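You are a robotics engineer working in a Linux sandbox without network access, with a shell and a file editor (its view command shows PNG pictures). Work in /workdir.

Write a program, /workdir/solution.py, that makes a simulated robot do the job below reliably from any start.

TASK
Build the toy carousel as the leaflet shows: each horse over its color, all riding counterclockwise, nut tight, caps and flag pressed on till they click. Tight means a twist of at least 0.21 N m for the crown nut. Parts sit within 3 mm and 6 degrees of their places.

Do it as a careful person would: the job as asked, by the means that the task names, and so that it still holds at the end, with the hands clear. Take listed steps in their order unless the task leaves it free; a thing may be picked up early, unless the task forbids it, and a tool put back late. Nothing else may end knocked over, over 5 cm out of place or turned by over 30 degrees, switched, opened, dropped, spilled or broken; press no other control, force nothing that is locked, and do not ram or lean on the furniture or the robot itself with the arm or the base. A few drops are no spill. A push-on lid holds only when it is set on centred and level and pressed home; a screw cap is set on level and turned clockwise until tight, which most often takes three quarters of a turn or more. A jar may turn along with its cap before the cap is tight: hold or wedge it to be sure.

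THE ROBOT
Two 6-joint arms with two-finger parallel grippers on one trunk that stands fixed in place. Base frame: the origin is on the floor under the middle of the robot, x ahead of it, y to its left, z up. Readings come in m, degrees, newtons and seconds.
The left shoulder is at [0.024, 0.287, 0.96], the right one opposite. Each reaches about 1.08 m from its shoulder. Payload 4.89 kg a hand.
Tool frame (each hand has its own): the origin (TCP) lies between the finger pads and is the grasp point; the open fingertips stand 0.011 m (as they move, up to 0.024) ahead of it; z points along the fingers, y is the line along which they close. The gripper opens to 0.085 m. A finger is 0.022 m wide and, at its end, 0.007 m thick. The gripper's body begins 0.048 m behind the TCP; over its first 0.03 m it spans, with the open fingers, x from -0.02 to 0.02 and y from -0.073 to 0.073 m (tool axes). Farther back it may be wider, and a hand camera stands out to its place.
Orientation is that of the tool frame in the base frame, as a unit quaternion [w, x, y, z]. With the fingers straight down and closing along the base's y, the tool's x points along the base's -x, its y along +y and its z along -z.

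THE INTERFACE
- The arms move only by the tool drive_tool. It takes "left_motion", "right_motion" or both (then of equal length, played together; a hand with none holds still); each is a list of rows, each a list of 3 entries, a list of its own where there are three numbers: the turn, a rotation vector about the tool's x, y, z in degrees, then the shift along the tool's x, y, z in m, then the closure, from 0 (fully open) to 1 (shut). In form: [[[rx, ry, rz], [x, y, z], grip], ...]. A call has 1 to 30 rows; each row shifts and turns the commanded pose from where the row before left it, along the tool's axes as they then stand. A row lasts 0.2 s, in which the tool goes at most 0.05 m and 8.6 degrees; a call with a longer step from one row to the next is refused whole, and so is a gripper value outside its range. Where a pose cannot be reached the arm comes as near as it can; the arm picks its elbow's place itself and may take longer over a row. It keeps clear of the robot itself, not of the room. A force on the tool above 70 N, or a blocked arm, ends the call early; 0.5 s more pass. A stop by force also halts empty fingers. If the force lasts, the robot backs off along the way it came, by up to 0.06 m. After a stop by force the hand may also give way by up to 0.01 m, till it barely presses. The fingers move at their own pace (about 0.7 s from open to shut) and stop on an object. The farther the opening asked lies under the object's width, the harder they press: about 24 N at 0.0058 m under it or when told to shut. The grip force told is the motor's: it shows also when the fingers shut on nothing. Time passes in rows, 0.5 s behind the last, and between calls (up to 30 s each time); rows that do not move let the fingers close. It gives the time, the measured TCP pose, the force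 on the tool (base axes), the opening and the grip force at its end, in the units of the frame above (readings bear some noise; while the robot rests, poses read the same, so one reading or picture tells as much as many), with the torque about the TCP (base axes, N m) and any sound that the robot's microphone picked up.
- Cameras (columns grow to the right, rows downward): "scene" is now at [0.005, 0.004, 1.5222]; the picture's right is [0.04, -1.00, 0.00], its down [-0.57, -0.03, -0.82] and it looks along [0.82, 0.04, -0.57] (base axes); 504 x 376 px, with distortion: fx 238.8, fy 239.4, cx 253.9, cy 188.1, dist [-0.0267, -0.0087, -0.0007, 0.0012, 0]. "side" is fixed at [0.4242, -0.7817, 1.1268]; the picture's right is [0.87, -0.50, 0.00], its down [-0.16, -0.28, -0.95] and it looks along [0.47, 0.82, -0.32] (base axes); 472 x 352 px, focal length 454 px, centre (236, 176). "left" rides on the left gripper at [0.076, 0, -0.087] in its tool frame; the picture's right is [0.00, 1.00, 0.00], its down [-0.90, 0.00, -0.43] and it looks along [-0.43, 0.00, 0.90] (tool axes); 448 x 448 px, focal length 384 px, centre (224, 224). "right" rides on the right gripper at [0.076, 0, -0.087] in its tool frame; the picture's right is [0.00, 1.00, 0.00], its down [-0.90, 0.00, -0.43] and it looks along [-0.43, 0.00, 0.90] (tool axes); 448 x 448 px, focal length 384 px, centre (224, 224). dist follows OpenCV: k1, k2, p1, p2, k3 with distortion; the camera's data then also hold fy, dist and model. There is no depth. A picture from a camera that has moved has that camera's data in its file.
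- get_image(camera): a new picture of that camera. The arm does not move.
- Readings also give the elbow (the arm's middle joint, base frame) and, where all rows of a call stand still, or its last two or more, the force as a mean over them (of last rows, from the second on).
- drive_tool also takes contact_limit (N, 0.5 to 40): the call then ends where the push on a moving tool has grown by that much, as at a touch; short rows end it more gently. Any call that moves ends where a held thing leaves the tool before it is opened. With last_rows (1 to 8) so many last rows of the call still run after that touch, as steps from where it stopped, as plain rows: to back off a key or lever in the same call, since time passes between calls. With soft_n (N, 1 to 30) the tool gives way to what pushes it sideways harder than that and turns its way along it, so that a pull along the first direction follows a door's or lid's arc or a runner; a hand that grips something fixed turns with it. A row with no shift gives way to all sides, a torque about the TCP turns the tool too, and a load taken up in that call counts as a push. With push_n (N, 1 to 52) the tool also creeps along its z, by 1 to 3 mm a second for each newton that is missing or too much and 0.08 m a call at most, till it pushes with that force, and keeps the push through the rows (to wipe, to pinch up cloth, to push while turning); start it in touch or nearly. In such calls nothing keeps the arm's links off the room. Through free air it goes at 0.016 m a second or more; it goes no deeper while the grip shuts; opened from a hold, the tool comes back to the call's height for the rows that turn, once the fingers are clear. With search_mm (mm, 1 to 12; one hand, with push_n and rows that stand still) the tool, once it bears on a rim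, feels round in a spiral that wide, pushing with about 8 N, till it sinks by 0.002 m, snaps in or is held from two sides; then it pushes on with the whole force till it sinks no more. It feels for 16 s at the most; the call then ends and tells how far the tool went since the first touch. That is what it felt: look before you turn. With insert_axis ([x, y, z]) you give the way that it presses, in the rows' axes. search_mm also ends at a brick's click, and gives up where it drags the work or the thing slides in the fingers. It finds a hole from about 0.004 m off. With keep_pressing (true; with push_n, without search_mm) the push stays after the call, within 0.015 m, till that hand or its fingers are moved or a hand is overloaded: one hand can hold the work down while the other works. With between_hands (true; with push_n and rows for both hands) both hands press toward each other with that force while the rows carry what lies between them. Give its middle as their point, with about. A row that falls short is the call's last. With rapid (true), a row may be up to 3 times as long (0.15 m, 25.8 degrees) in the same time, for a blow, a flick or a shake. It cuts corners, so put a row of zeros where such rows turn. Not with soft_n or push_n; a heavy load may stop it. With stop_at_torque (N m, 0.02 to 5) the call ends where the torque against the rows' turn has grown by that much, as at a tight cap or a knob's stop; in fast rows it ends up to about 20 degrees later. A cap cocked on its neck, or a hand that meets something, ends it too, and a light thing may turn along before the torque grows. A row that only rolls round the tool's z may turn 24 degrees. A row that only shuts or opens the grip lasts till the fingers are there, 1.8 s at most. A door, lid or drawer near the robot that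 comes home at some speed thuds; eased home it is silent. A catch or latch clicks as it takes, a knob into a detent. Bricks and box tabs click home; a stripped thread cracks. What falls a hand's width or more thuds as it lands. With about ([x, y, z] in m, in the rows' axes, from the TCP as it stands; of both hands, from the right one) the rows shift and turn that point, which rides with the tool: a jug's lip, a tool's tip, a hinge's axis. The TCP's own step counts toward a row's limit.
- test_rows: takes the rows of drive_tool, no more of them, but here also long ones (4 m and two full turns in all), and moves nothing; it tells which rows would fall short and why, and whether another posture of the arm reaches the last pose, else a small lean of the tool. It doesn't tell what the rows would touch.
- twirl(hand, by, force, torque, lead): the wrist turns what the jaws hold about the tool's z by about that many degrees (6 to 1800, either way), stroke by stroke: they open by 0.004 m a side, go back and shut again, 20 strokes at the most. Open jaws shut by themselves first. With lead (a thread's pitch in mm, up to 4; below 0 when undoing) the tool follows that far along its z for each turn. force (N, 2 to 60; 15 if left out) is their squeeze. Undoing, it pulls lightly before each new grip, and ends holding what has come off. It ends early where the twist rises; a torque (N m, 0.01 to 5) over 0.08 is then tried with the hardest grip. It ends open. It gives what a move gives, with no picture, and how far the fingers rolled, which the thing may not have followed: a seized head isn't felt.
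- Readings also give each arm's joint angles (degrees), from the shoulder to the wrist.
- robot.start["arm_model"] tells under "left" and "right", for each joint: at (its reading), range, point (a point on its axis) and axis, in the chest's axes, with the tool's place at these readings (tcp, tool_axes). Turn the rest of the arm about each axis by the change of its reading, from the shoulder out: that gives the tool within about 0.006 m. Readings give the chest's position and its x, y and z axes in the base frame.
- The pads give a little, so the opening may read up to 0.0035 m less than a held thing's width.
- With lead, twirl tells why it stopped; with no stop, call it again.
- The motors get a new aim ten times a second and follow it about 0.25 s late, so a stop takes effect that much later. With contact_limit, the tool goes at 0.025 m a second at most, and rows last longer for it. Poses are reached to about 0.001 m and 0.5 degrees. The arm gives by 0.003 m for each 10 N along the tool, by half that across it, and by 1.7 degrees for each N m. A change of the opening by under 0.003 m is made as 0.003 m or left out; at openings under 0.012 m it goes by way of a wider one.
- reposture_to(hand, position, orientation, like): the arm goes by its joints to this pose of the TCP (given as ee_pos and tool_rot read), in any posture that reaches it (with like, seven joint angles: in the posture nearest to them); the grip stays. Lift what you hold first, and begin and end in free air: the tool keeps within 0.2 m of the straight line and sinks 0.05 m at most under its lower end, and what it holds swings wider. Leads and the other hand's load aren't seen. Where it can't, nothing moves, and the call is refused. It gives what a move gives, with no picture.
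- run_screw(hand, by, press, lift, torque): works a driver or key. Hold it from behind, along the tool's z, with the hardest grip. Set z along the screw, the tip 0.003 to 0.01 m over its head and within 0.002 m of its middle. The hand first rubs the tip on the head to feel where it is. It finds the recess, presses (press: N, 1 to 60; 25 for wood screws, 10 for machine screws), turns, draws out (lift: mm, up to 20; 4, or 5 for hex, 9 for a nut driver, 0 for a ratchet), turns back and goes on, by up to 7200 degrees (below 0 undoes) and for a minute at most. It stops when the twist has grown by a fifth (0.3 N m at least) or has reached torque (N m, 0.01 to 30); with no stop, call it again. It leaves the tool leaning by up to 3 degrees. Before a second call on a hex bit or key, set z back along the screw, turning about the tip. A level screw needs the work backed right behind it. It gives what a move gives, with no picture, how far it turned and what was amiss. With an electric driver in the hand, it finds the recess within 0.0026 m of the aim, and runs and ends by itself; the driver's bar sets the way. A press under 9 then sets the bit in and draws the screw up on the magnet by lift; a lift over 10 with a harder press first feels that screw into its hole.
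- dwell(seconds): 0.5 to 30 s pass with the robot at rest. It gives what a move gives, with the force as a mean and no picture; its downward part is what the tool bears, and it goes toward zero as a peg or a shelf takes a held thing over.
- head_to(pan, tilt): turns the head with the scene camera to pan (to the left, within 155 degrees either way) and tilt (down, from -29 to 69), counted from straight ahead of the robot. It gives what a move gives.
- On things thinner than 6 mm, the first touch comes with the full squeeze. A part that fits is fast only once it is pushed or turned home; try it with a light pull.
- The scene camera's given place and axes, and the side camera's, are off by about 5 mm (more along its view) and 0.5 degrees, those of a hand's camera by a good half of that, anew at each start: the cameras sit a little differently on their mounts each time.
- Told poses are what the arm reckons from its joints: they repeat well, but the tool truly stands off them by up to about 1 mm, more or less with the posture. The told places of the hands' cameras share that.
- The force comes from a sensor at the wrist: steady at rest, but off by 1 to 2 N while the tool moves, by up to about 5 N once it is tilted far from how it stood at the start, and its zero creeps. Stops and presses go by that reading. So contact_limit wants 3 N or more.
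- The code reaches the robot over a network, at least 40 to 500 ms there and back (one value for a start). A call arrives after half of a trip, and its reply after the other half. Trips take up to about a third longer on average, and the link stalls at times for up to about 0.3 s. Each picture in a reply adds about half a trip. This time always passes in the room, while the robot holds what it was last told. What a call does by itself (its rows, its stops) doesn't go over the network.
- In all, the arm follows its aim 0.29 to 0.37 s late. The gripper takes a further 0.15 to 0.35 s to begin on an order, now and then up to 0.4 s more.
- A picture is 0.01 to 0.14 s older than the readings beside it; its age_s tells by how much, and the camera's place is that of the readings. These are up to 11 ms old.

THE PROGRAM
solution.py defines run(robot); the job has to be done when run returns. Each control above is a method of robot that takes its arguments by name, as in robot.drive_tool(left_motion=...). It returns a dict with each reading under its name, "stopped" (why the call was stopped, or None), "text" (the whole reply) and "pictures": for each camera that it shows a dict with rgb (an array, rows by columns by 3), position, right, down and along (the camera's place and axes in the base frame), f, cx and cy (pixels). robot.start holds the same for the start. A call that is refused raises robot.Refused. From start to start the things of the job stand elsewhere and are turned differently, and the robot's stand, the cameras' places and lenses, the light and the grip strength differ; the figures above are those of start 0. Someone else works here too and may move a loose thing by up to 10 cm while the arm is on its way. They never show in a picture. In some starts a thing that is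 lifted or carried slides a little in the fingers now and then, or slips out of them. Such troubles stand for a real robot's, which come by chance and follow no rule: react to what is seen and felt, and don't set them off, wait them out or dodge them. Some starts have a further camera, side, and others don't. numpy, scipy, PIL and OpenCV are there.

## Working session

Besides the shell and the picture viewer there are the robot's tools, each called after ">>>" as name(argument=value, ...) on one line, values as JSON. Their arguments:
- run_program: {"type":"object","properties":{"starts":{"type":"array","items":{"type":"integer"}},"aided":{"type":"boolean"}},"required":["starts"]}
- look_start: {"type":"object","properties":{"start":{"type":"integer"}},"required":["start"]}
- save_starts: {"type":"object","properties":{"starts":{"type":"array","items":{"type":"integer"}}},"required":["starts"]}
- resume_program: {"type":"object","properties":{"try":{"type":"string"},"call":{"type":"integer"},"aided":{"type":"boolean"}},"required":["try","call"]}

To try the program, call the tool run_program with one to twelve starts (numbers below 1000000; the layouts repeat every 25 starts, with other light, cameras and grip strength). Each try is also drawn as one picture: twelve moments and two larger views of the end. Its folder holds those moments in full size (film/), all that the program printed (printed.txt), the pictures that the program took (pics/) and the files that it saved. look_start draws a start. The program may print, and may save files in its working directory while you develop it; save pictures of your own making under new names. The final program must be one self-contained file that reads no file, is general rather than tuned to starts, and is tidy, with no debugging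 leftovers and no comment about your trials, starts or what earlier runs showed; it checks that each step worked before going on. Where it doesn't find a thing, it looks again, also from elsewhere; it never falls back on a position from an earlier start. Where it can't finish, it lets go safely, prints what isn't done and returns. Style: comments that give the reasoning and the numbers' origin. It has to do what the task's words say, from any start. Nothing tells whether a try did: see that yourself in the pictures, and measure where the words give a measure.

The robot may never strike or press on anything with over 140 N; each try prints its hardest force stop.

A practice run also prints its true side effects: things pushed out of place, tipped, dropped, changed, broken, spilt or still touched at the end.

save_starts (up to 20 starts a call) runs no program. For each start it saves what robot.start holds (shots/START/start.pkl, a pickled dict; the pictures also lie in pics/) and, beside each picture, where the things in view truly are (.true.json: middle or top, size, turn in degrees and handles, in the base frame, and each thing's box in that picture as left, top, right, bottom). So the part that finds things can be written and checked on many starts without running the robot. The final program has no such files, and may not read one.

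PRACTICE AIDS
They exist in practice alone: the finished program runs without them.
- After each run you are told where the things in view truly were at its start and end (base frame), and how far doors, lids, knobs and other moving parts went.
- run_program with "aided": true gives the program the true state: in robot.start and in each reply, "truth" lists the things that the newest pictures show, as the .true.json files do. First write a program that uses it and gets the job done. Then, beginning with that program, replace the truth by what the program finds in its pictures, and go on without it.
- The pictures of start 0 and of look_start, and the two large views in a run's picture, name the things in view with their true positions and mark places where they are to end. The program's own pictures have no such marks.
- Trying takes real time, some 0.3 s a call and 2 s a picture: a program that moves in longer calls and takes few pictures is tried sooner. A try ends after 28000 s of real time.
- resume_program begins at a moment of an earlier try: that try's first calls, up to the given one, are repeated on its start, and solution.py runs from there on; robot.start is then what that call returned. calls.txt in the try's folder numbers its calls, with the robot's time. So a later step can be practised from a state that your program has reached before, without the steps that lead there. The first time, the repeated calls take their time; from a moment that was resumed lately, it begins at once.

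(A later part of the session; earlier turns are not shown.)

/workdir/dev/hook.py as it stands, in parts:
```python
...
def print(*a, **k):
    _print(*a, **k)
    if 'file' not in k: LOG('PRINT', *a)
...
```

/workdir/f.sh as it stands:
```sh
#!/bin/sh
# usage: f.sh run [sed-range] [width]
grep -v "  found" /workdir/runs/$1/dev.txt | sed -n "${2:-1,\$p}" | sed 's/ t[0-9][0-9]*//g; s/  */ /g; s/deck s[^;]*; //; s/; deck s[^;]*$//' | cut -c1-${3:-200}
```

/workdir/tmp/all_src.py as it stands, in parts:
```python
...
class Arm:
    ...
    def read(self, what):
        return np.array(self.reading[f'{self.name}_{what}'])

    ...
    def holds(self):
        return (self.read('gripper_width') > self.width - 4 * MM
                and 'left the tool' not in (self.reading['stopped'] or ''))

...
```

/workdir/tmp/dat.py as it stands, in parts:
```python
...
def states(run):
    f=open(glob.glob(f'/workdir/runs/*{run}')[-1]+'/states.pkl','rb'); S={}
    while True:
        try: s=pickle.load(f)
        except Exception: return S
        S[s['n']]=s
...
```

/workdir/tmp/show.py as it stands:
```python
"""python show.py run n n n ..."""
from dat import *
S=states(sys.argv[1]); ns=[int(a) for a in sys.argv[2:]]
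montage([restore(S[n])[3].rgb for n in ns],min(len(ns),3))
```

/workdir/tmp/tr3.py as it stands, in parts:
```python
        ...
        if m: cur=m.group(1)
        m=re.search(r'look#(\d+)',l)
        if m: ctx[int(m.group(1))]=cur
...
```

View /workdir/tmp/a.png

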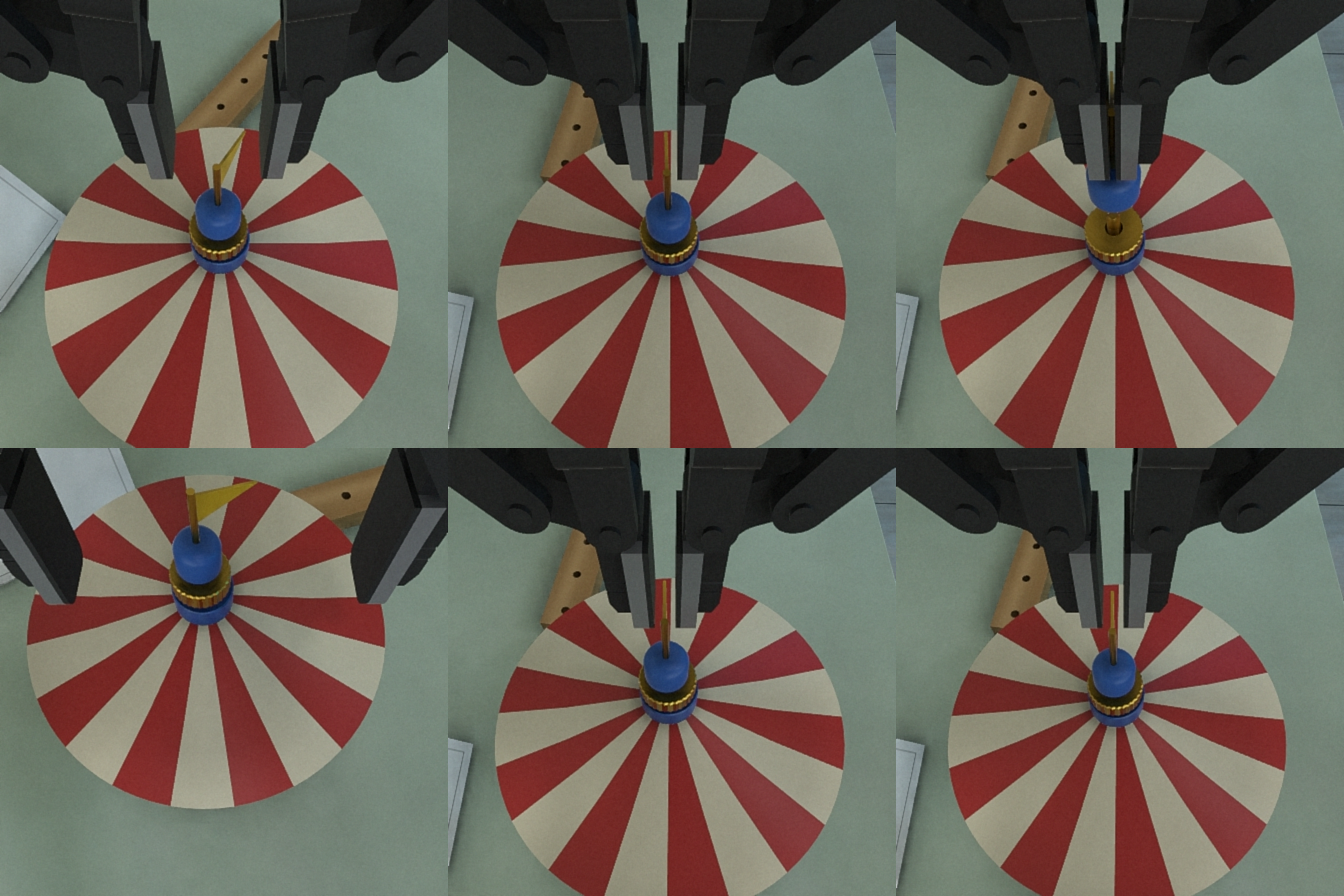

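```bash
cd /workdir/tmp; cat > fw.py <<'EOF'
from dat import *
import re,os
for d in sorted(glob.glob('/workdir/runs/018*')+glob.glob('/workdir/runs/02[0-46]*')):
    if not os.path.exists(d+'/dev.txt'): continue
    t=open(d+'/dev.txt').read()
    if 'PRESS flag' not in t: continue
    S=states(os.path.basename(d)); tail=t[t.index('PRESS flag'):]
    ns=[int(n) for n in re.findall(r'look#(\d+)',tail)]
    print(os.path.basename(d)[-2:],[round(S[n]['width']*1000,1) for n in ns][:4],'F',re.findall(r'push z \S+ F \[.*?(\S+)\]',tail)[-1:], 'LEFT'*('left the tool' in tail),end=' | ')
EOF
OMP_NUM_THREADS=1 python fw.py; OMP_NUM_THREADS=1 python show.py 026_start96 46 47 48 49 50 51; ../f.sh 026_start96 '1,$p' 200 | awk '$1>378 && $1<500'
```

```text
45 [8.0, 6.0] F ['18.9']  | 46 [6.0, 6.0] F ['22.7']  | 48 [8.0] F ['20.5'] LEFT | 49 [8.0, 8.0] F ['19.4']  | 50 [8.1, 8.1] F ['14.8']  | 51 [7.9, 6.0] F ['20.6']  | 52 [7.6, 7.6] F ['17.1']  | 53 [7.8, 7.8] F ['10.7']  | 54 [7.6, 7.6] F ['12.5']  | 55 [5.9, 5.9] F ['6.6']  | 56 [7.6, 7.6] F ['10.1']  | 58 [7.5, 7.5] F ['12.2']  | 57 [7.9, 7.7] F ['17.5']  | 62 [6.5, 6.5] F ['13.8']  | 63 [8.0] F ['15.4'] LEFT | 65 [7.9, 5.9] F ['18.2']  | 66 [6.3, 6.3] F ['16.2']  | 67 [8.0, 6.0] F ['14.6']  | 68 [6.1, 6.1] F ['14.4']  | 69 [7.6, 7.6] F ['11.4']  | 70 [8.0] F ['13.8'] LEFT | 71 [6.5, 6.5] F ['11.8']  | 72 [7.9, 7.9] F ['15.1']  | 73 [7.6, 7.6] F ['17.5']  | 74 [6.4, 6.4] F ['20.1']  | 75 [6.5, 6.5] F ['14.8']  | 76 [7.6, 7.6] F ['7.6']  | 89 [6.5, 6.5] F ['18.8']  | 92 [5.9, 5.9] F ['19.3']  | 93 [5.9, 5.9] F ['11.2']  | 94 [7.5, 7.5] F ['14.3']  | 97 [7.9, 2.9, 85.1, 6.8] F ['19.3']  |  379.6 look#44 r c164 0.4s pole@pink s0.91 h1.00 n106 d[-0.2 -0.4 0.2] l0.7 E[-0.7 -0.6 -0.7]
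 379.6 PLAN yellow horse yellow right cost 2.5 tilt 23/22 1.6s
 388.6 look#45 r c168 0.7s yellow horse s0.99 h1.00 n368 d[-0.6 -0. 0. ] l0.0 E[-0.6 0.2 -0.5] y0 ; nut s0.47 h0.94 n15 d[0. 0. 0.] l0.0
 395.7 picked w16.1
 398.1 DROP yellow horse row 3 of 16 [ 788.7 -346.4 783.7]
 398.1 PRINT Trouble: dropped on purpose
 402.2 FIND yellow horse
 409.9 look#46 r c178 0.2s 
 440.2 tumbled#49 3 s0.22 a0.12 g0.47 h1.00 [ 789.6 -393.1 816.6] l154 29s
 474.8 look#50 r c186 0.2s 
 495.8 tumbled#53 3 s0.16 a0.09 g0.40 h1.00 [ 811.8 -380.5 780.1] l57 35s
```

View /workdir/tmp/a.png

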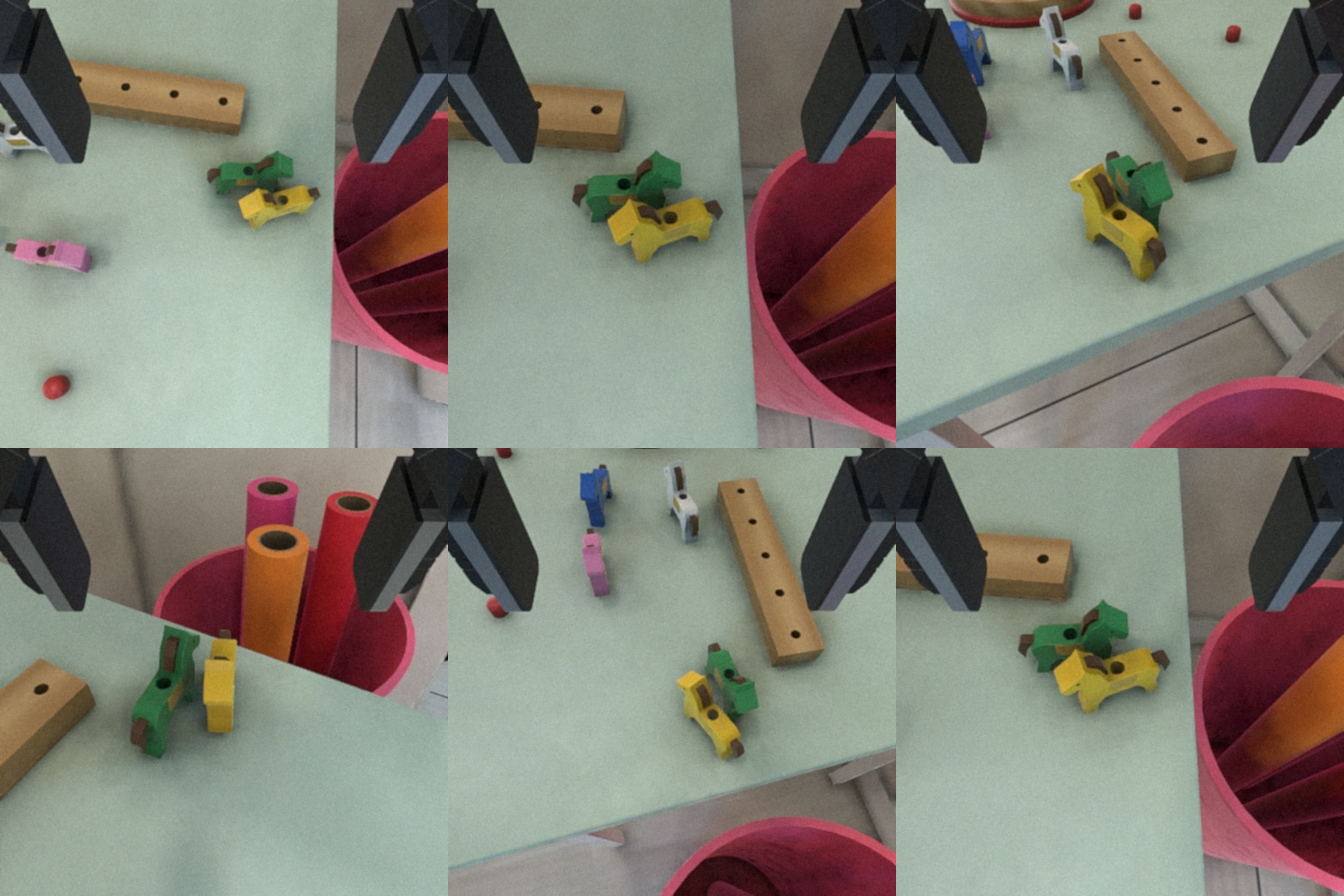

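```bash
cd /workdir; wc -l src/*.py; cat src/c_arm.py
```

```text
   124 src/a_geom.py
   293 src/b_shapes.py
   211 src/c_arm.py
   409 src/d_sight.py
   411 src/e_plan.py
   341 src/f_look.py
   556 src/g_job.py
  2345 total


# ---------------------------------------------------------------------------------------
# The arms.
# ---------------------------------------------------------------------------------------

WIDE_OPEN = 85 * MM
ROW_SHIFT, ROW_TURN = 0.045, 8.0    # a little under what one row of drive_tool may do
CAMERA_PLACE, CAMERA_AXIS = np.array([76, 0, -87]) * MM, np.array([-0.43, 0, 0.903])
GIVE = np.array([0.15, 0.15, 0.3]) * MM     # for each newton, along the tool's axes


def fingertip(opening):
    """How far the tips stand ahead of the TCP: the pads swing on links 57.2 mm long, and
    the tips go from 11 mm (open) to 24 mm (shut)."""
    return np.sqrt((57.2 * MM) ** 2 - (opening / 2 - 4.7 * MM) ** 2) - 33 * MM + max(
        0.0, opening - 34 * MM) * 0.02 - 0.2 * MM


def hand_balls(opening):
    """Balls that cover fingers, links, body and camera (tool frame; measured in pictures
    that one hand took of the other). The pads are 22 x 37.5 x 7.5 mm."""
    h, t = opening / 2 / MM, fingertip(opening) / MM
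    heel, knuckle = (h + 20, t - 49), (52 + min(h, 20) * 0.35, -62 - h * 0.6)
    finger = np.vstack(
        [chain((x, h + 3.75, t - 3.75), (x, h + 3.75, t - 34), 3.75, 5) for x in (-7.5, 0, 7.5)]
        + [chain((0, h + 7, t - 13), (0, h + 7, t - 33), 7, 3)]
        + [chain((x, h + 12, t - 40), (x, *heel), 7.5, 2) for x in (-6, 6)]
        + [chain((x, *heel), (x, *knuckle), 8, 4)[1:] for x in (-6, 6)]
        + [chain((x, h + 8, t - 44), (x, 12.7, -77), 6.5, 5) for x in (-13, 13)]
        + [[(0, 10, -66, 18), (0, 24, -82, 21)]])
    body = [chain((0, 0, -110), (0, 0, -260), 40, 6),
            [(-38, 0, -102, 23), (81, 0, -100, 21), (55, 0, -114, 16)]]
    return np.vstack([finger, finger * (1, -1, 1, 1), *body]) * MM


def finger_shape(opening):
    """What the fingers hide from their own camera, a little oversize except at the pads."""
    h, t = opening / 2 / MM, fingertip(opening) / MM
    solids = []
    for s in (-1, 1):
        solids.append(box((-11, 11), sorted((s * h, s * (h + 9))), (t - 39, t + 0.5), 'finger'))
        for x, inner, outer, front, back in (
                (9, h + 5, h + 16, t - 5, t - 36), (14, h + 4, h + 30, t - 33, t - 60),
                (21, h + 0.5, h + 16, t - 36, t - 60), (15, h + 4, h / 2 + 48, t - 47, t - 80),
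                (21, min(h, 6), 76, -48, -70)):
            solids.append(box((-x, x), sorted((s * inner, s * outer)), (back, front), 'finger'))
    return Shape(solids)


class Arm:
    """One arm: its kinematics, and its motions as lists of tool poses."""

    def __init__(self, robot, name):
        self.robot, self.name, self.reading = robot, name, robot.start
        self.side = 1 if name == 'right' else -1
        model = robot.start['arm_model'][name]
        joint, axis = np.array(model['point']), np.array(model['axis'])
        self.base = joint[0] + robot.start['chest position']
        self.limits = np.delete(model['range'], 2, axis=0)
        link = np.diff(np.vstack([joint, model['tcp']]), axis=0)
        self.upper, self.fore = norm(np.cross(link[2:4], axis[1]))
        self.offset = abs((joint[5] - joint[0]) @ axis[1])
        self.wrist = abs(link[5] @ axis[5])
        self.hand = norm(np.cross(link[5] + link[6], axis[5]))
        self.aim = self.measured()    # rows count from the commanded pose, so it is kept here
        self.opening = min(self.read('gripper_width'), WIDE_OPEN)
        self.load = None              # the part in the fingers,
        self.grasp = None             # its pose in the tool frame,
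        self.taken = None             # that pose as it was when the fingers shut,
        self.width = None             # and the opening that it keeps them at
        self.origin = None            # where that part was taken, and from what
        self.idle_force = np.zeros(3)     # what the wrist read when the hand was last free
        self.clicks = 0
        self.eye = Eye()

    def read(self, what):
        return np.array(self.reading[f'{self.name}_{what}'])

    def measured(self):
        turn = Rotation.from_quat(np.roll(self.read('tool_rot'), -1))
        return pose(turn.as_rotvec(degrees=True), self.read('ee_pos'))

    def height(self, T):
        """How far the held part is above the pose T."""
        return (self.measured() @ self.grasp)[2, 3] - T[2, 3]

    def joints(self, T):
        """The six joint angles for tool poses, elbow up; the elbow's is nan out of reach."""
        x, z = T[..., :3, 0], T[..., :3, 2]
        wrist = T[..., :3, 3] - self.hand * z - self.base
        with np.errstate(invalid='ignore'):
            swing = (np.arctan2(wrist[..., 1], wrist[..., 0])
                     - self.side * np.arcsin(self.offset / norm(wrist[..., :2])))
            ahead = np.stack([np.cos(swing), np.sin(swing), 0 * swing], -1)
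            across = np.cross(UP, ahead)
            link = unit(np.cross(z, across))
            end = wrist - self.wrist * link
            u, v = (end * ahead).sum(-1), end[..., 2]
            elbow = np.arccos((u * u + v * v - self.upper ** 2 - self.fore ** 2)
                              / (2 * self.upper * self.fore))
        shoulder = np.arctan2(u, v) - np.arctan2(self.fore * np.sin(elbow),
                                                 self.upper + self.fore * np.cos(elbow))
        nod = shoulder + elbow + np.arctan2(link[..., 2], (link * ahead).sum(-1))
        sway = np.pi / 2 - self.side * np.arcsin(np.clip((z * across).sum(-1), -1, 1))
        roll = np.arctan2((np.cross(x, link) * z).sum(-1), -(link * x).sum(-1))
        return np.degrees(np.stack(
            [self.side * swing, shoulder, elbow, nod, sway, self.side * roll], -1))

    def posture(self, joints):
        """The tool poses for joint angles, and the middles of balls along the outer arm."""
        swing, shoulder, elbow, nod, sway, roll = np.moveaxis(np.radians(joints), -1, 0)[..., None]
        ahead = np.cos(swing) * (1, 0, 0) + np.sin(swing) * (0, self.side, 0)
        across = np.cross(UP, ahead)
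        fore = np.sin(shoulder + elbow) * ahead + np.cos(shoulder + elbow) * UP
        end = self.base + self.upper * (np.sin(shoulder) * ahead + np.cos(shoulder) * UP)
        end = end + self.fore * fore
        link = np.cos(nod - shoulder - elbow) * ahead + np.sin(nod - shoulder - elbow) * UP
        z = np.sin(sway) * np.cross(across, link) + self.side * np.cos(sway) * across
        x = -np.cos(roll) * link - self.side * np.sin(roll) * np.cross(z, link)
        knee = end + self.side * self.offset * across
        wrist = knee + self.wrist * link
        T = pose(place=wrist + self.hand * z)
        T[..., :3, :3] = np.stack([x, np.cross(z, x), z], -1)
        return T, np.stack([end - 0.16 * fore, end - 0.08 * fore, end, (end + knee) / 2, knee,
                            (knee + wrist) / 2, wrist], -2)

    def reaches(self, joints):
        """Within the ranges, the elbow not straight, the wrist away from its singular pose."""
        inside = (joints > self.limits[:, 0] + 4) & (joints < self.limits[:, 1] - 4)
        return inside.all(-1) & (joints[..., 2] > 9) & (abs(joints[..., 4] - 90) < 65)

    def listen(self, reply):
        sounds = ' '.join(line for line in reply['text'].split('\n') if 'heard' in line)
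        self.clicks += 'snap' in sounds or 'click' in sounds
        return reply

    def note(self, reading):
        self.reading = self.listen(reading)
        return reading['stopped']

    def holds(self):
        return (self.read('gripper_width') > self.width - 4 * MM
                and 'left the tool' not in (self.reading['stopped'] or ''))

    def play(self, poses=(), rest=2, touch=None):
        """Drive through the poses, then rest: the arm follows about 0.35 s late. With touch
        (N) it stops at a contact of that force, and tells whether it did."""
        closure = float(np.clip(1 - self.opening / WIDE_OPEN, 0, 1))
        poses = [self.aim, *poses]
        poses = np.array(poses + [poses[-1]] * rest)
        steps = inv(poses[:-1]) @ poses[1:]
        rows = [[turn.tolist(), step[:3, 3].tolist(), closure]
                for turn, step in zip(turn_of(steps), steps)]
        for chunk in np.array_split(np.arange(len(rows)), -(-len(rows) // 30)):
            stop = self.note(self.robot.drive_tool(
                **{self.name + '_motion': [rows[i] for i in chunk]},
                **({'contact_limit': touch} if touch else {})))
            self.aim = poses[chunk[-1] + 1]
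            if self.load and not self.holds():
                stop = f'the {self.load.name} slipped out of the fingers'
            elif stop and 'as much as was asked' in stop:
                # The commanded pose stays on its line, as far along as the tool got.
                ahead = self.read('ee_pos') - poses[:, :3, 3]
                row, way = norm(ahead).argmin(), unit(ahead[0] - ahead[-1])
                self.aim = moved(poses[row], way * (ahead[row] @ way))
                return True
            if stop or 'out of reach' in self.reading['text']:
                self.aim = self.measured()
                raise Trouble(stop or 'a pose was out of reach')
        return False

    def feel_for_hole(self):
        """The robot's own spiral search, straight down; the grip stays shut."""
        self.note(self.robot.drive_tool(
            **{self.name + '_motion': [[[0, 0, 0], [0, 0, 0], 1]] * 3},
            push_n=10, search_mm=5, insert_axis=(-self.aim[2, :3]).tolist()))
        self.aim = self.measured()
        if not self.holds():
            raise Trouble(f'the {self.load.name} slipped out of the fingers')

    def nudge(self, by, step=ROW_SHIFT, touch=None):
        return self.play(self.line(moved(self.aim, by), step), touch=touch)

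    def line(self, goal, step=ROW_SHIFT, start=None):
        """Poses on the straight way to goal."""
        start = self.aim if start is None else start
        turn, way = turn_of(inv(start) @ goal), goal[:3, 3] - start[:3, 3]
        count = int(max(norm(way) / step, norm(turn) / ROW_TURN)) + 1
        s = np.arange(1, count + 1)[:, None] / count
        return list(moved(start @ pose(s * turn), s * way))

    def sweep(self, first, last):
        """Joint angles on the straight way between two postures, a row apart. Going by the
        joints keeps the way within reach and never winds the wrist past its stops."""
        T = self.posture(np.linspace(first, last, 21))[0]
        steps = inv(T[:-1]) @ T[1:]
        pace = max(norm(steps[:, :3, 3]).max() / ROW_SHIFT, norm(turn_of(steps)).max() / ROW_TURN)
        return np.linspace(first, last, int(20 * pace) + 2)[1:]

    def through(self, postures, start):
        """Poses that lead from start through the postures."""
        poses = [start]
        for joints in postures:
            poses += self.line(self.posture(joints)[0], start=poses[-1])
        return poses[1:]

    def set_opening(self, opening):
        """A row that only moves the fingers lasts till they are there."""
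        self.opening = opening
        self.play(rest=1)
```

```bash
cd /workdir; sed -n 1,420p src/g_job.py
```

```text
# ---------------------------------------------------------------------------------------
# The job.
# ---------------------------------------------------------------------------------------

HOVER = 0.06            # the hand looks at a part from this far above its grasp,
ABOVE = 0.025           # and at a pin with the part held this far above it
CREEP = 2 * MM          # a row's step where a touch is due: it then ends at under 10 N
TOUCH = 4               # N; the force reading is off by 1 to 2 N in motion
HARDEST = 56            # N; push fits take 45 N at the most
TWIST = 0.3             # N m; well over the 0.21 asked, as the reading is off by about 0.05
PITCH = 1.25            # mm, of the rod's thread
FASTENED = ('cap', 'nut', 'flag')
SEARCHED = ('pole', 'nut', 'flag')      # these are held stiffly enough to be rubbed about
# Offsets for a part that has caught: a widening spiral whose steps cross its middle.
PECKS = np.array([k ** 0.6 * np.array([np.cos(2.6 * k), np.sin(2.6 * k), 0])
                  for k in range(10)]) * 0.9 * MM


class Job:
    def __init__(self, robot):
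        self.robot = robot
        self.world = Planner(robot)
        self.lookout = Lookout(robot, self.world)
        self.deck = self.world.deck
        self.bend = 15          # degrees that an elbow is to have left with the hand over the rod
        self.is_true = False    # the horses were seen to stand right, and nothing hit them since

    def mounted(self, kind):
        return [part for part in self.world.kind(kind) if part.on is self.deck]

    def build(self):
        """Go on step by step. After trouble, look and try anew, a dozen times for each part;
        every third time, the whole table is looked over first."""
        self.lookout.survey()
        troubles, is_stuck = Counter(), False
        for _ in range(150):
            try:
                self.empty_hands()
                if is_stuck:
                    is_stuck = False
                    self.lookout.review()
                self.find_lost()
                if self.advance():
                    return
            except (Trouble, self.robot.Refused) as trouble:
                print(f'Trouble: {trouble}')
                done = sum(part.on is self.deck for part in self.world.parts)
                troubles[done] += 1
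                is_stuck = troubles[done] % 3 == 0
                if troubles[done] > 11:
                    raise
        raise Trouble('no headway')

    def advance(self):
        """Work at the first of the leaflet's steps that isn't done. True when all are."""
        if not self.bring_near():
            return False
        for kind in STEPS:
            if kind == 'canopy' and not self.true_up():
                return False
            if not self.mount_next(kind):
                return False
        return True

    def find_lost(self):
        """What is nowhere to be seen may have got under the canopy."""
        try:
            self.lookout.find_lost()
        except Trouble:
            if not self.uncover():
                raise
            self.lookout.find_lost()

    # -- Taking and setting down --------------------------------------------------------

    def reach_for(self, move):
        """Hover over the part till it is seen to lie still, then go down round it."""
        world, arm, part = self.world, move.arm, move.part
        for _ in range(3):
            before = part.pose
            world.go(arm, moved(part.pose @ inv(move.grasp), HOVER * UP), move.opening)
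            self.lookout.look(arm, part)
            if part.lost or part.on and part.on.lost:
                raise Trouble(f'the {part.name} is not where it was')
            if part.kind != 'horse' and not is_upright(before):
                # However far it is seen to be rolled, the closing line stays level.
                roll = spin(turn_of(inv(before) @ part.pose)[2])
                move.grasp, move.to = move.grasp @ roll, move.to @ roll
            if norm(part.pose[:3, 3] - before[:3, 3]) < 4 * MM:
                break
        else:
            raise Trouble(f'the {part.name} keeps moving')
        T = part.pose @ inv(move.grasp)
        posts = world.posts(part, *world.pole_at(part.pose))
        if np.isinf(world.rate(arm, T[None], (move.opening,), posts, margin=0)):
            raise Trouble(f'the {part.name} has to be taken in another way')
        self.descend(arm, T)

    def descend(self, arm, T):
        arm.play(arm.line(moved(T, 0.03 * UP), 0.02))
        if arm.play(arm.line(T, 4 * MM), touch=TOUCH + 1) and arm.aim[2, 3] > T[2, 3] + 3 * MM:
            raise Trouble('the fingers met something on their way down')

    def pick(self, move):
        arm, part = move.arm, move.part
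        self.reach_for(move)
        arm.set_opening(0)
        width = arm.read('gripper_width')
        if not 0.8 * move.width - 1.5 * MM < width < move.width + 4 * MM:
            arm.set_opening(move.opening)
            part.lost = part.fallen = part.kind in STEPS
            raise Trouble(f'the fingers missed the {part.name}')
        # The pads centre the part and square it up; what is left of the arm's error is a
        # turn about the closing line and a shift across it.
        error = inv(arm.measured()) @ part.pose @ inv(move.grasp)
        arm.taken = pose(turn_of(error) * (0, 1, 0), error[:3, 3] * (1, 0, 1)) @ move.grasp
        arm.load, arm.grasp, arm.width = part, arm.taken, width
        arm.origin, part.on = (part.pose, part.on), None

    def release(self, arm):
        part = arm.load
        self.world.relocate(part, arm.measured() @ arm.grasp)
        arm.load = None
        arm.set_opening(min(arm.width + RELEASE, WIDE_OPEN))

    def put_down(self, arm, to):
        """Lower the held part till the table takes it."""
        world, part = self.world, arm.load
        to = moved(to, (world.table - put(to, part.shape.corners)[:, 2].min()) * UP)
        world.go(arm, moved(to @ inv(arm.grasp), 0.03 * UP))
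        self.lookout.look(arm)
        T = to @ inv(arm.grasp)
        arm.play(arm.line(moved(T, 0.03 * UP)))
        arm.play(arm.line(moved(T, -3 * MM * UP), CREEP), touch=TOUCH)
        self.release(arm)
        part.stops += 1
        T = stood_up(part.pose) if is_upright(to) else part.pose
        world.relocate(part, moved(T, (to[2, 3] - T[2, 3]) * UP))
        part.lost = part.fallen = not is_upright(to)      # it may roll or topple
        # A part that was turned over may overhang the fingers, so they leave along their length.
        back = arm.aim @ shift(z=-0.04)
        if arm.reaches(arm.joints(back)):
            arm.play(arm.line(back, 0.015))

    def transfer(self, move):
        self.is_true &= move.part is not self.deck
        self.pick(move)
        self.put_down(move.arm, move.to)

    def put_away(self, arm):
        """Lay the held part on a free spot, as it was taken; a pole goes back in the rack."""
        world, part = self.world, arm.load
        was, holder = arm.origin
        if holder is world.rack and not holder.lost:
            world.go(arm, moved(was @ inv(arm.grasp), 0.04 * UP))
            view = self.lookout.look(arm)
            if not holder.lost and self.lower(arm, was, moved(was, 19 * MM * UP), view.tool):
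                self.release(arm)
                part.on = holder
                return
        T = stood_up(was) if is_upright(was) else was
        stops = [set_down(part.shape, spin(heading) @ T, spot)
                 for spot in world.spots(part) for heading in range(0, 360, 45)]
        cost = world.rate(arm, np.reshape(stops, (-1, 4, 4)) @ inv(arm.grasp),
                          (arm.width, arm.width + RELEASE), world.posts(), 0.03, -3 * MM)
        if not np.isfinite(cost).any():
            raise Trouble(f'there is no place to put the {part.name} down')
        self.put_down(arm, stops[cost.argmin()])
        part.lost = part.fallen = part is not self.deck     # it may have been seen wrongly

    def empty_hands(self):
        """After trouble: note what has fallen, and put away what is still held."""
        for arm in self.world.arms:
            part = arm.load
            if part and arm.holds():
                self.put_away(arm)
            elif part:
                T = arm.measured() @ arm.grasp
                T = set_down(part.shape, T, np.r_[T[:2, 3], self.world.table])
                self.world.relocate(part, T)
                arm.load, part.lost, part.fallen = None, True, part is not self.deck
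                self.is_true &= norm((T - self.deck.pose)[:2, 3]) > part.shape.radius + 0.2
                self.robot.dwell(seconds=2)     # it may still be rolling
                arm.set_opening(min(arm.width + RELEASE, WIDE_OPEN))

    # -- Mounting -------------------------------------------------------------------------

    def mount_next(self, kind):
        """Mount one more part of a kind, or make the last one fast. True when all are done."""
        world = self.world
        for part in self.mounted(kind):
            if kind in FASTENED and not part.fast and part.tries < (7 if kind == 'nut' else 3):
                if kind != 'flag' or not self.set_right(part):
                    part.tries += 1
                    (self.tighten if kind == 'nut' else self.press)(part)
                return False
        loose = [part for part in world.kind(kind) if part.on is not self.deck]
        if not loose:
            return True
        move, disc = self.choose(kind, loose)
        if move is None:
            if self.bend < 45 and all(map(world.can_take, loose)):
                self.bend += 10     # it is their places that no hand gets to
            else:
                self.set_free(loose)
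            return False
        if kind == 'canopy' and not move.is_relay:
            # Once held, it hides the whole carousel from the camera.
            if self.lookout.visit(move.arm, self.deck.pose[:3, 3] + 0.12 * UP, 0.24):
                self.lookout.look(move.arm)
        self.pick(move)
        move.part.disc = disc
        if move.is_relay:
            self.put_down(move.arm, move.to)
        else:
            self.insert(move.arm, move.to)
        return False

    def choose(self, kind, loose):
        """The next carry. The far discs come first, while nothing stands before them."""
        world, deck = self.world, self.deck
        taken = [part.disc for part in self.mounted(kind)]
        discs = [None] if len(world.kind(kind)) == 1 else sorted(
            (c for c in COLOURS if c not in taken), key=lambda c: -(deck.pose @ SEATS[c])[0, 3])
        rise, plans = (STEPS[kind][1] + 15) * MM, []
        for way, disc in product((world.direct, world.relay), discs):
            move = cheapest(way(part, deck.pose @ seat_of(kind, disc), rise)
                            for part in loose if kind != 'horse' or part.colour == disc)
            plans += [(move, disc)] if move else []
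            if move and move.cost < GOOD + 10 * move.is_relay:
                break
        return min(plans, key=lambda plan: plan[0].cost, default=(None, None))

    def set_free(self, parts):
        """No hand gets at these parts: push one out, or else take away what hems it in."""
        if any(map(self.shove, parts)):
            return
        move = next(filter(None, map(self.world.make_room, parts)), None)
        if move:
            self.transfer(move)
        elif not self.uncover():
            for part in parts:
                part.lost = part.fallen = True      # it may have been seen wrongly
            raise Trouble(f'no way was found to bring a {parts[0].kind} to its place')

    def shove(self, part):
        """Push a part out of a tight place. Tells whether there was a way."""
        world, before = self.world, part.pose
        stroke = part.nudges < 3 and not world.can_take(part) and world.stroke(part)
        if not stroke:
            return False
        part.nudges += 1
        arm, start, end = stroke
        world.go(arm, moved(start, HOVER * UP), 0.0)
        self.lookout.look(arm)
        if not part.lost and norm((part.pose - before)[:3, 3]) < 4 * MM:
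            self.descend(arm, start)
            arm.play(arm.line(end, 5 * MM), touch=2 * TOUCH)
            part.pose = moved(part.pose, (arm.aim - start)[:3, 3])
            part.lost = part.fallen = True
        return True

    def uncover(self):
        """Take the canopy off again, if no nut holds it. Tells whether it did."""
        canopy = self.world.canopy
        is_loose = canopy.on and not canopy.lost and not self.mounted('nut') and canopy.stops < 6
        move = is_loose and self.world.aside(canopy, canopy.pose)
        if move:
            self.is_true = False
            self.pick(move)
            move.arm.nudge(STEPS['canopy'][1] * MM * UP, 5 * MM)
            self.put_down(move.arm, move.to)
        return bool(move)

    def target(self, part, to, view):
        """The held part's pose at its seat, and where it first meets the pin's tip or the
        hole. A round part keeps the heading of the pose to."""
        seat = self.deck.pose @ seat_of(part.kind, part.disc)
        if part.shape.is_round:
            seat = moved(to, seat[:3, 3] - to[:3, 3])
        if part.disc is None:
            seat = moved(seat, np.r_[self.lookout.rod_top(view)[:2] - seat[:2, 3], 0])
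        entry = moved(seat, STEPS[part.kind][1] * MM * UP)
        for pole in self.world.pole_at(seat):
            entry[:2, 3] = put(pole.pose, POLE.height * UP[None])[0, :2]
        return seat, entry

    def hover(self, arm, to):
        """Hold the part over its entry, so high that the pin still shows past it, and look
        till it is seen to be there. Gives the seat, the entry and the tool's pose."""
        world, part = self.world, arm.load
        seat, entry = self.target(part, to, None)
        for _ in range(4):
            # If the carousel was moved, a round part may have to be turned to suit the arm.
            turns = wrap(HEADINGS) if part.shape.is_round else np.zeros(1)
            cost = abs(turns) / 4 + world.rate(
                arm, seat @ spin(turns) @ inv(arm.grasp), (arm.width, arm.width + RELEASE),
                world.posts(*world.pole_at(seat)), entry[2, 3] - seat[2, 3], 0)
            if np.isinf(cost.min()):
                raise Trouble(f'the {part.name} does not get to its place as it is held')
            turn = spin(turns[cost.argmin()])
            T = moved(entry @ turn, ABOVE * UP) @ inv(arm.grasp)
            if norm(T[:2, 3] - arm.aim[:2, 3]) < 0.01 and norm(turn_of(inv(T) @ arm.aim)) < 8:
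                arm.play(arm.line(T, 0.01))
            else:
                world.go(arm, T)
            view = self.lookout.look(arm, *world.pole_at(seat))
            if self.lookout.anchor().lost:
                raise Trouble('the carousel is not where it was')
            held = view.fits.get(part)
            if held and held.support < 0.45 and held.count > 60 and part.tries < 2:
                part.tries += 1
                raise Trouble(f'the {part.name} has slid too far in the fingers')
            seat, entry = self.target(part, seat @ turn, view)
            if (norm(part.pose[:2, 3] - entry[:2, 3]) < 3 * MM
                    and norm(turn_of(inv(part.pose) @ entry)) < 1.5):
                break
        return seat, entry, view.tool

    def insert(self, arm, to):
        part = arm.load
        part.clicks = self.clicks()
        for _ in range(3):
            to, entry, tool = self.hover(arm, to)
            if self.lower(arm, to, entry, tool):
                break
        else:
            raise Trouble(f'the {part.name} does not go on')
        if part.kind == 'cap':
            # Held, it stays level and its pole upright; at about 20 N the fingers slide.
            self.push(arm, part, 20, 5 * MM)
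        if part.kind == 'horse':
            self.rock_back(arm, to)
        self.release(arm)
        part.on, part.tries, part.nudges = self.deck, 0, 0
        part.pose = moved(to, (self.world.set_on(part)[2, 3] - to[2, 3]) * UP)
        self.confirm(arm, part)

    def lower(self, arm, seat, entry, tool):
        """Bring the held part from over its entry down to its seat; True if it got there,
        else it is drawn back. tool is the tool's pose as the last picture told it."""
        depth, rest = entry[2, 3] - seat[2, 3], STEPS[arm.load.kind][2] * MM
        if self.engage(arm, moved(arm.aim, entry[:3, 3] - (tool @ arm.grasp)[:3, 3]), entry):
            # A leaning pole is met at its tip, and then drawn upright.
            if norm(seat[:2, 3] - entry[:2, 3]) > 0.5 * MM:
                arm.nudge(np.r_[seat[:2, 3] - entry[:2, 3], 0], CREEP)
            # A long part rubs on its pin with up to 8 N, and may catch on the rod's steps.
            for attempt, limit in enumerate((6, 8, 10, 10, 12, 12)):
                if arm.height(seat) < rest + 2.5 * MM:
                    return True
                if attempt:
                    # Rubbed to and fro under a light push, it drops as it crosses the middle.
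                    arm.play([moved(arm.aim, 0.65 * by - 1.5 * MM * UP)
                              for by in np.repeat(PECKS[7::-1], 2, axis=0)])
                arm.nudge(-(arm.height(seat) + 2 * MM) * UP, CREEP, limit + 4 * (depth > 0.03))
            # It may only have slid in the fingers; from so near, its weight takes it home.
            if arm.height(seat) < min(depth - 3 * MM, 14 * MM):
                return True
        arm.nudge((ABOVE - arm.height(entry)) * UP, 5 * MM)
        return False

    def engage(self, arm, start, entry):
        """Get the held part's bore over its pin, or a pole into its hole. By the pictures it
        is at its entry when the tool is at start, but they err by up to 2 mm."""
        def sinks(limit):
            arm.nudge((start[2, 3] - 8 * MM - arm.aim[2, 3]) * UP, CREEP, limit)
            return arm.height(entry) < -3 * MM

        kind = arm.load.kind
        for attempt, offset in enumerate(PECKS):
            arm.nudge(np.r_[(start[:3, 3] + offset - arm.aim[:3, 3])[:2], 0], 0.01)
            if sinks(TOUCH):
                return True
            early = arm.height(entry)
            if early > 12 * MM:
                return False
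            if early > 1 * MM and attempt == 0:
                # It hangs lower than was thought. If it was seen in the fingers, it is that
                # much farther along the camera's line of sight.
                sight = (arm.aim @ arm.grasp)[:3, 3] - put(arm.aim, CAMERA_PLACE[None])[0]
                by = -early * (UP if kind == 'pole' else sight / sight[2])
                arm.taken = arm.grasp = inv(arm.aim) @ moved(arm.aim @ arm.grasp, by)
                start = moved(start, -by)
            if kind in SEARCHED:
                # A firmer push comes first: it may be on the slope of the mouth already.
                if not sinks(2 * TOUCH):
                    arm.feel_for_hole()
                return arm.height(entry) < -3 * MM
            # It is lifted for each new try, since rubbing would only drag a pole along.
            arm.nudge(3 * MM * UP)
        return False

    def rock_back(self, arm, seat):
        """A horse is heavier in front and tips its pole forward as far as the hole lets it.
        Drawn back once, it levers the pole's foot to the front of the hole, and itself comes
        to the back of its play on the pole. Then both stay upright."""
        unloaded = moved(arm.aim, (arm.read('ee_pos')[2] - arm.aim[2, 3]) * UP)
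        arm.play([moved(unloaded, -back * MM * seat[:3, 0])
                  for back in (0, 2, 3.5, 3.5, 3.5, 2.6, 1.7, 0.8)])

    def confirm(self, arm, part):
        """See that a part which was let go sits where it should."""
        # Fingertips that pressed on a part may pass for holding it, so leaving it ends the call.
        with suppress(Trouble):
            arm.play(arm.through(self.world.climb(arm, arm.aim, 0.045)[1:], arm.aim))
        fit = self.lookout.look(arm, part).fits.get(part)
        if fit and fit.share > 0.5 and fit.support < 0.3 and fit.count > 15:
            part.on, part.lost, part.fallen, part.fast = None, True, True, False
            raise Trouble(f'the {part.name} did not stay in its place')

    # -- Making fast ----------------------------------------------------------------------

    def clicks(self):
        return sum(arm.clicks for arm in self.world.arms)

    def push(self, arm, part, most, travel):
        """Press down, harder step by step, till the part clicks, the force is the most
        allowed or the hand has gone so far."""
```

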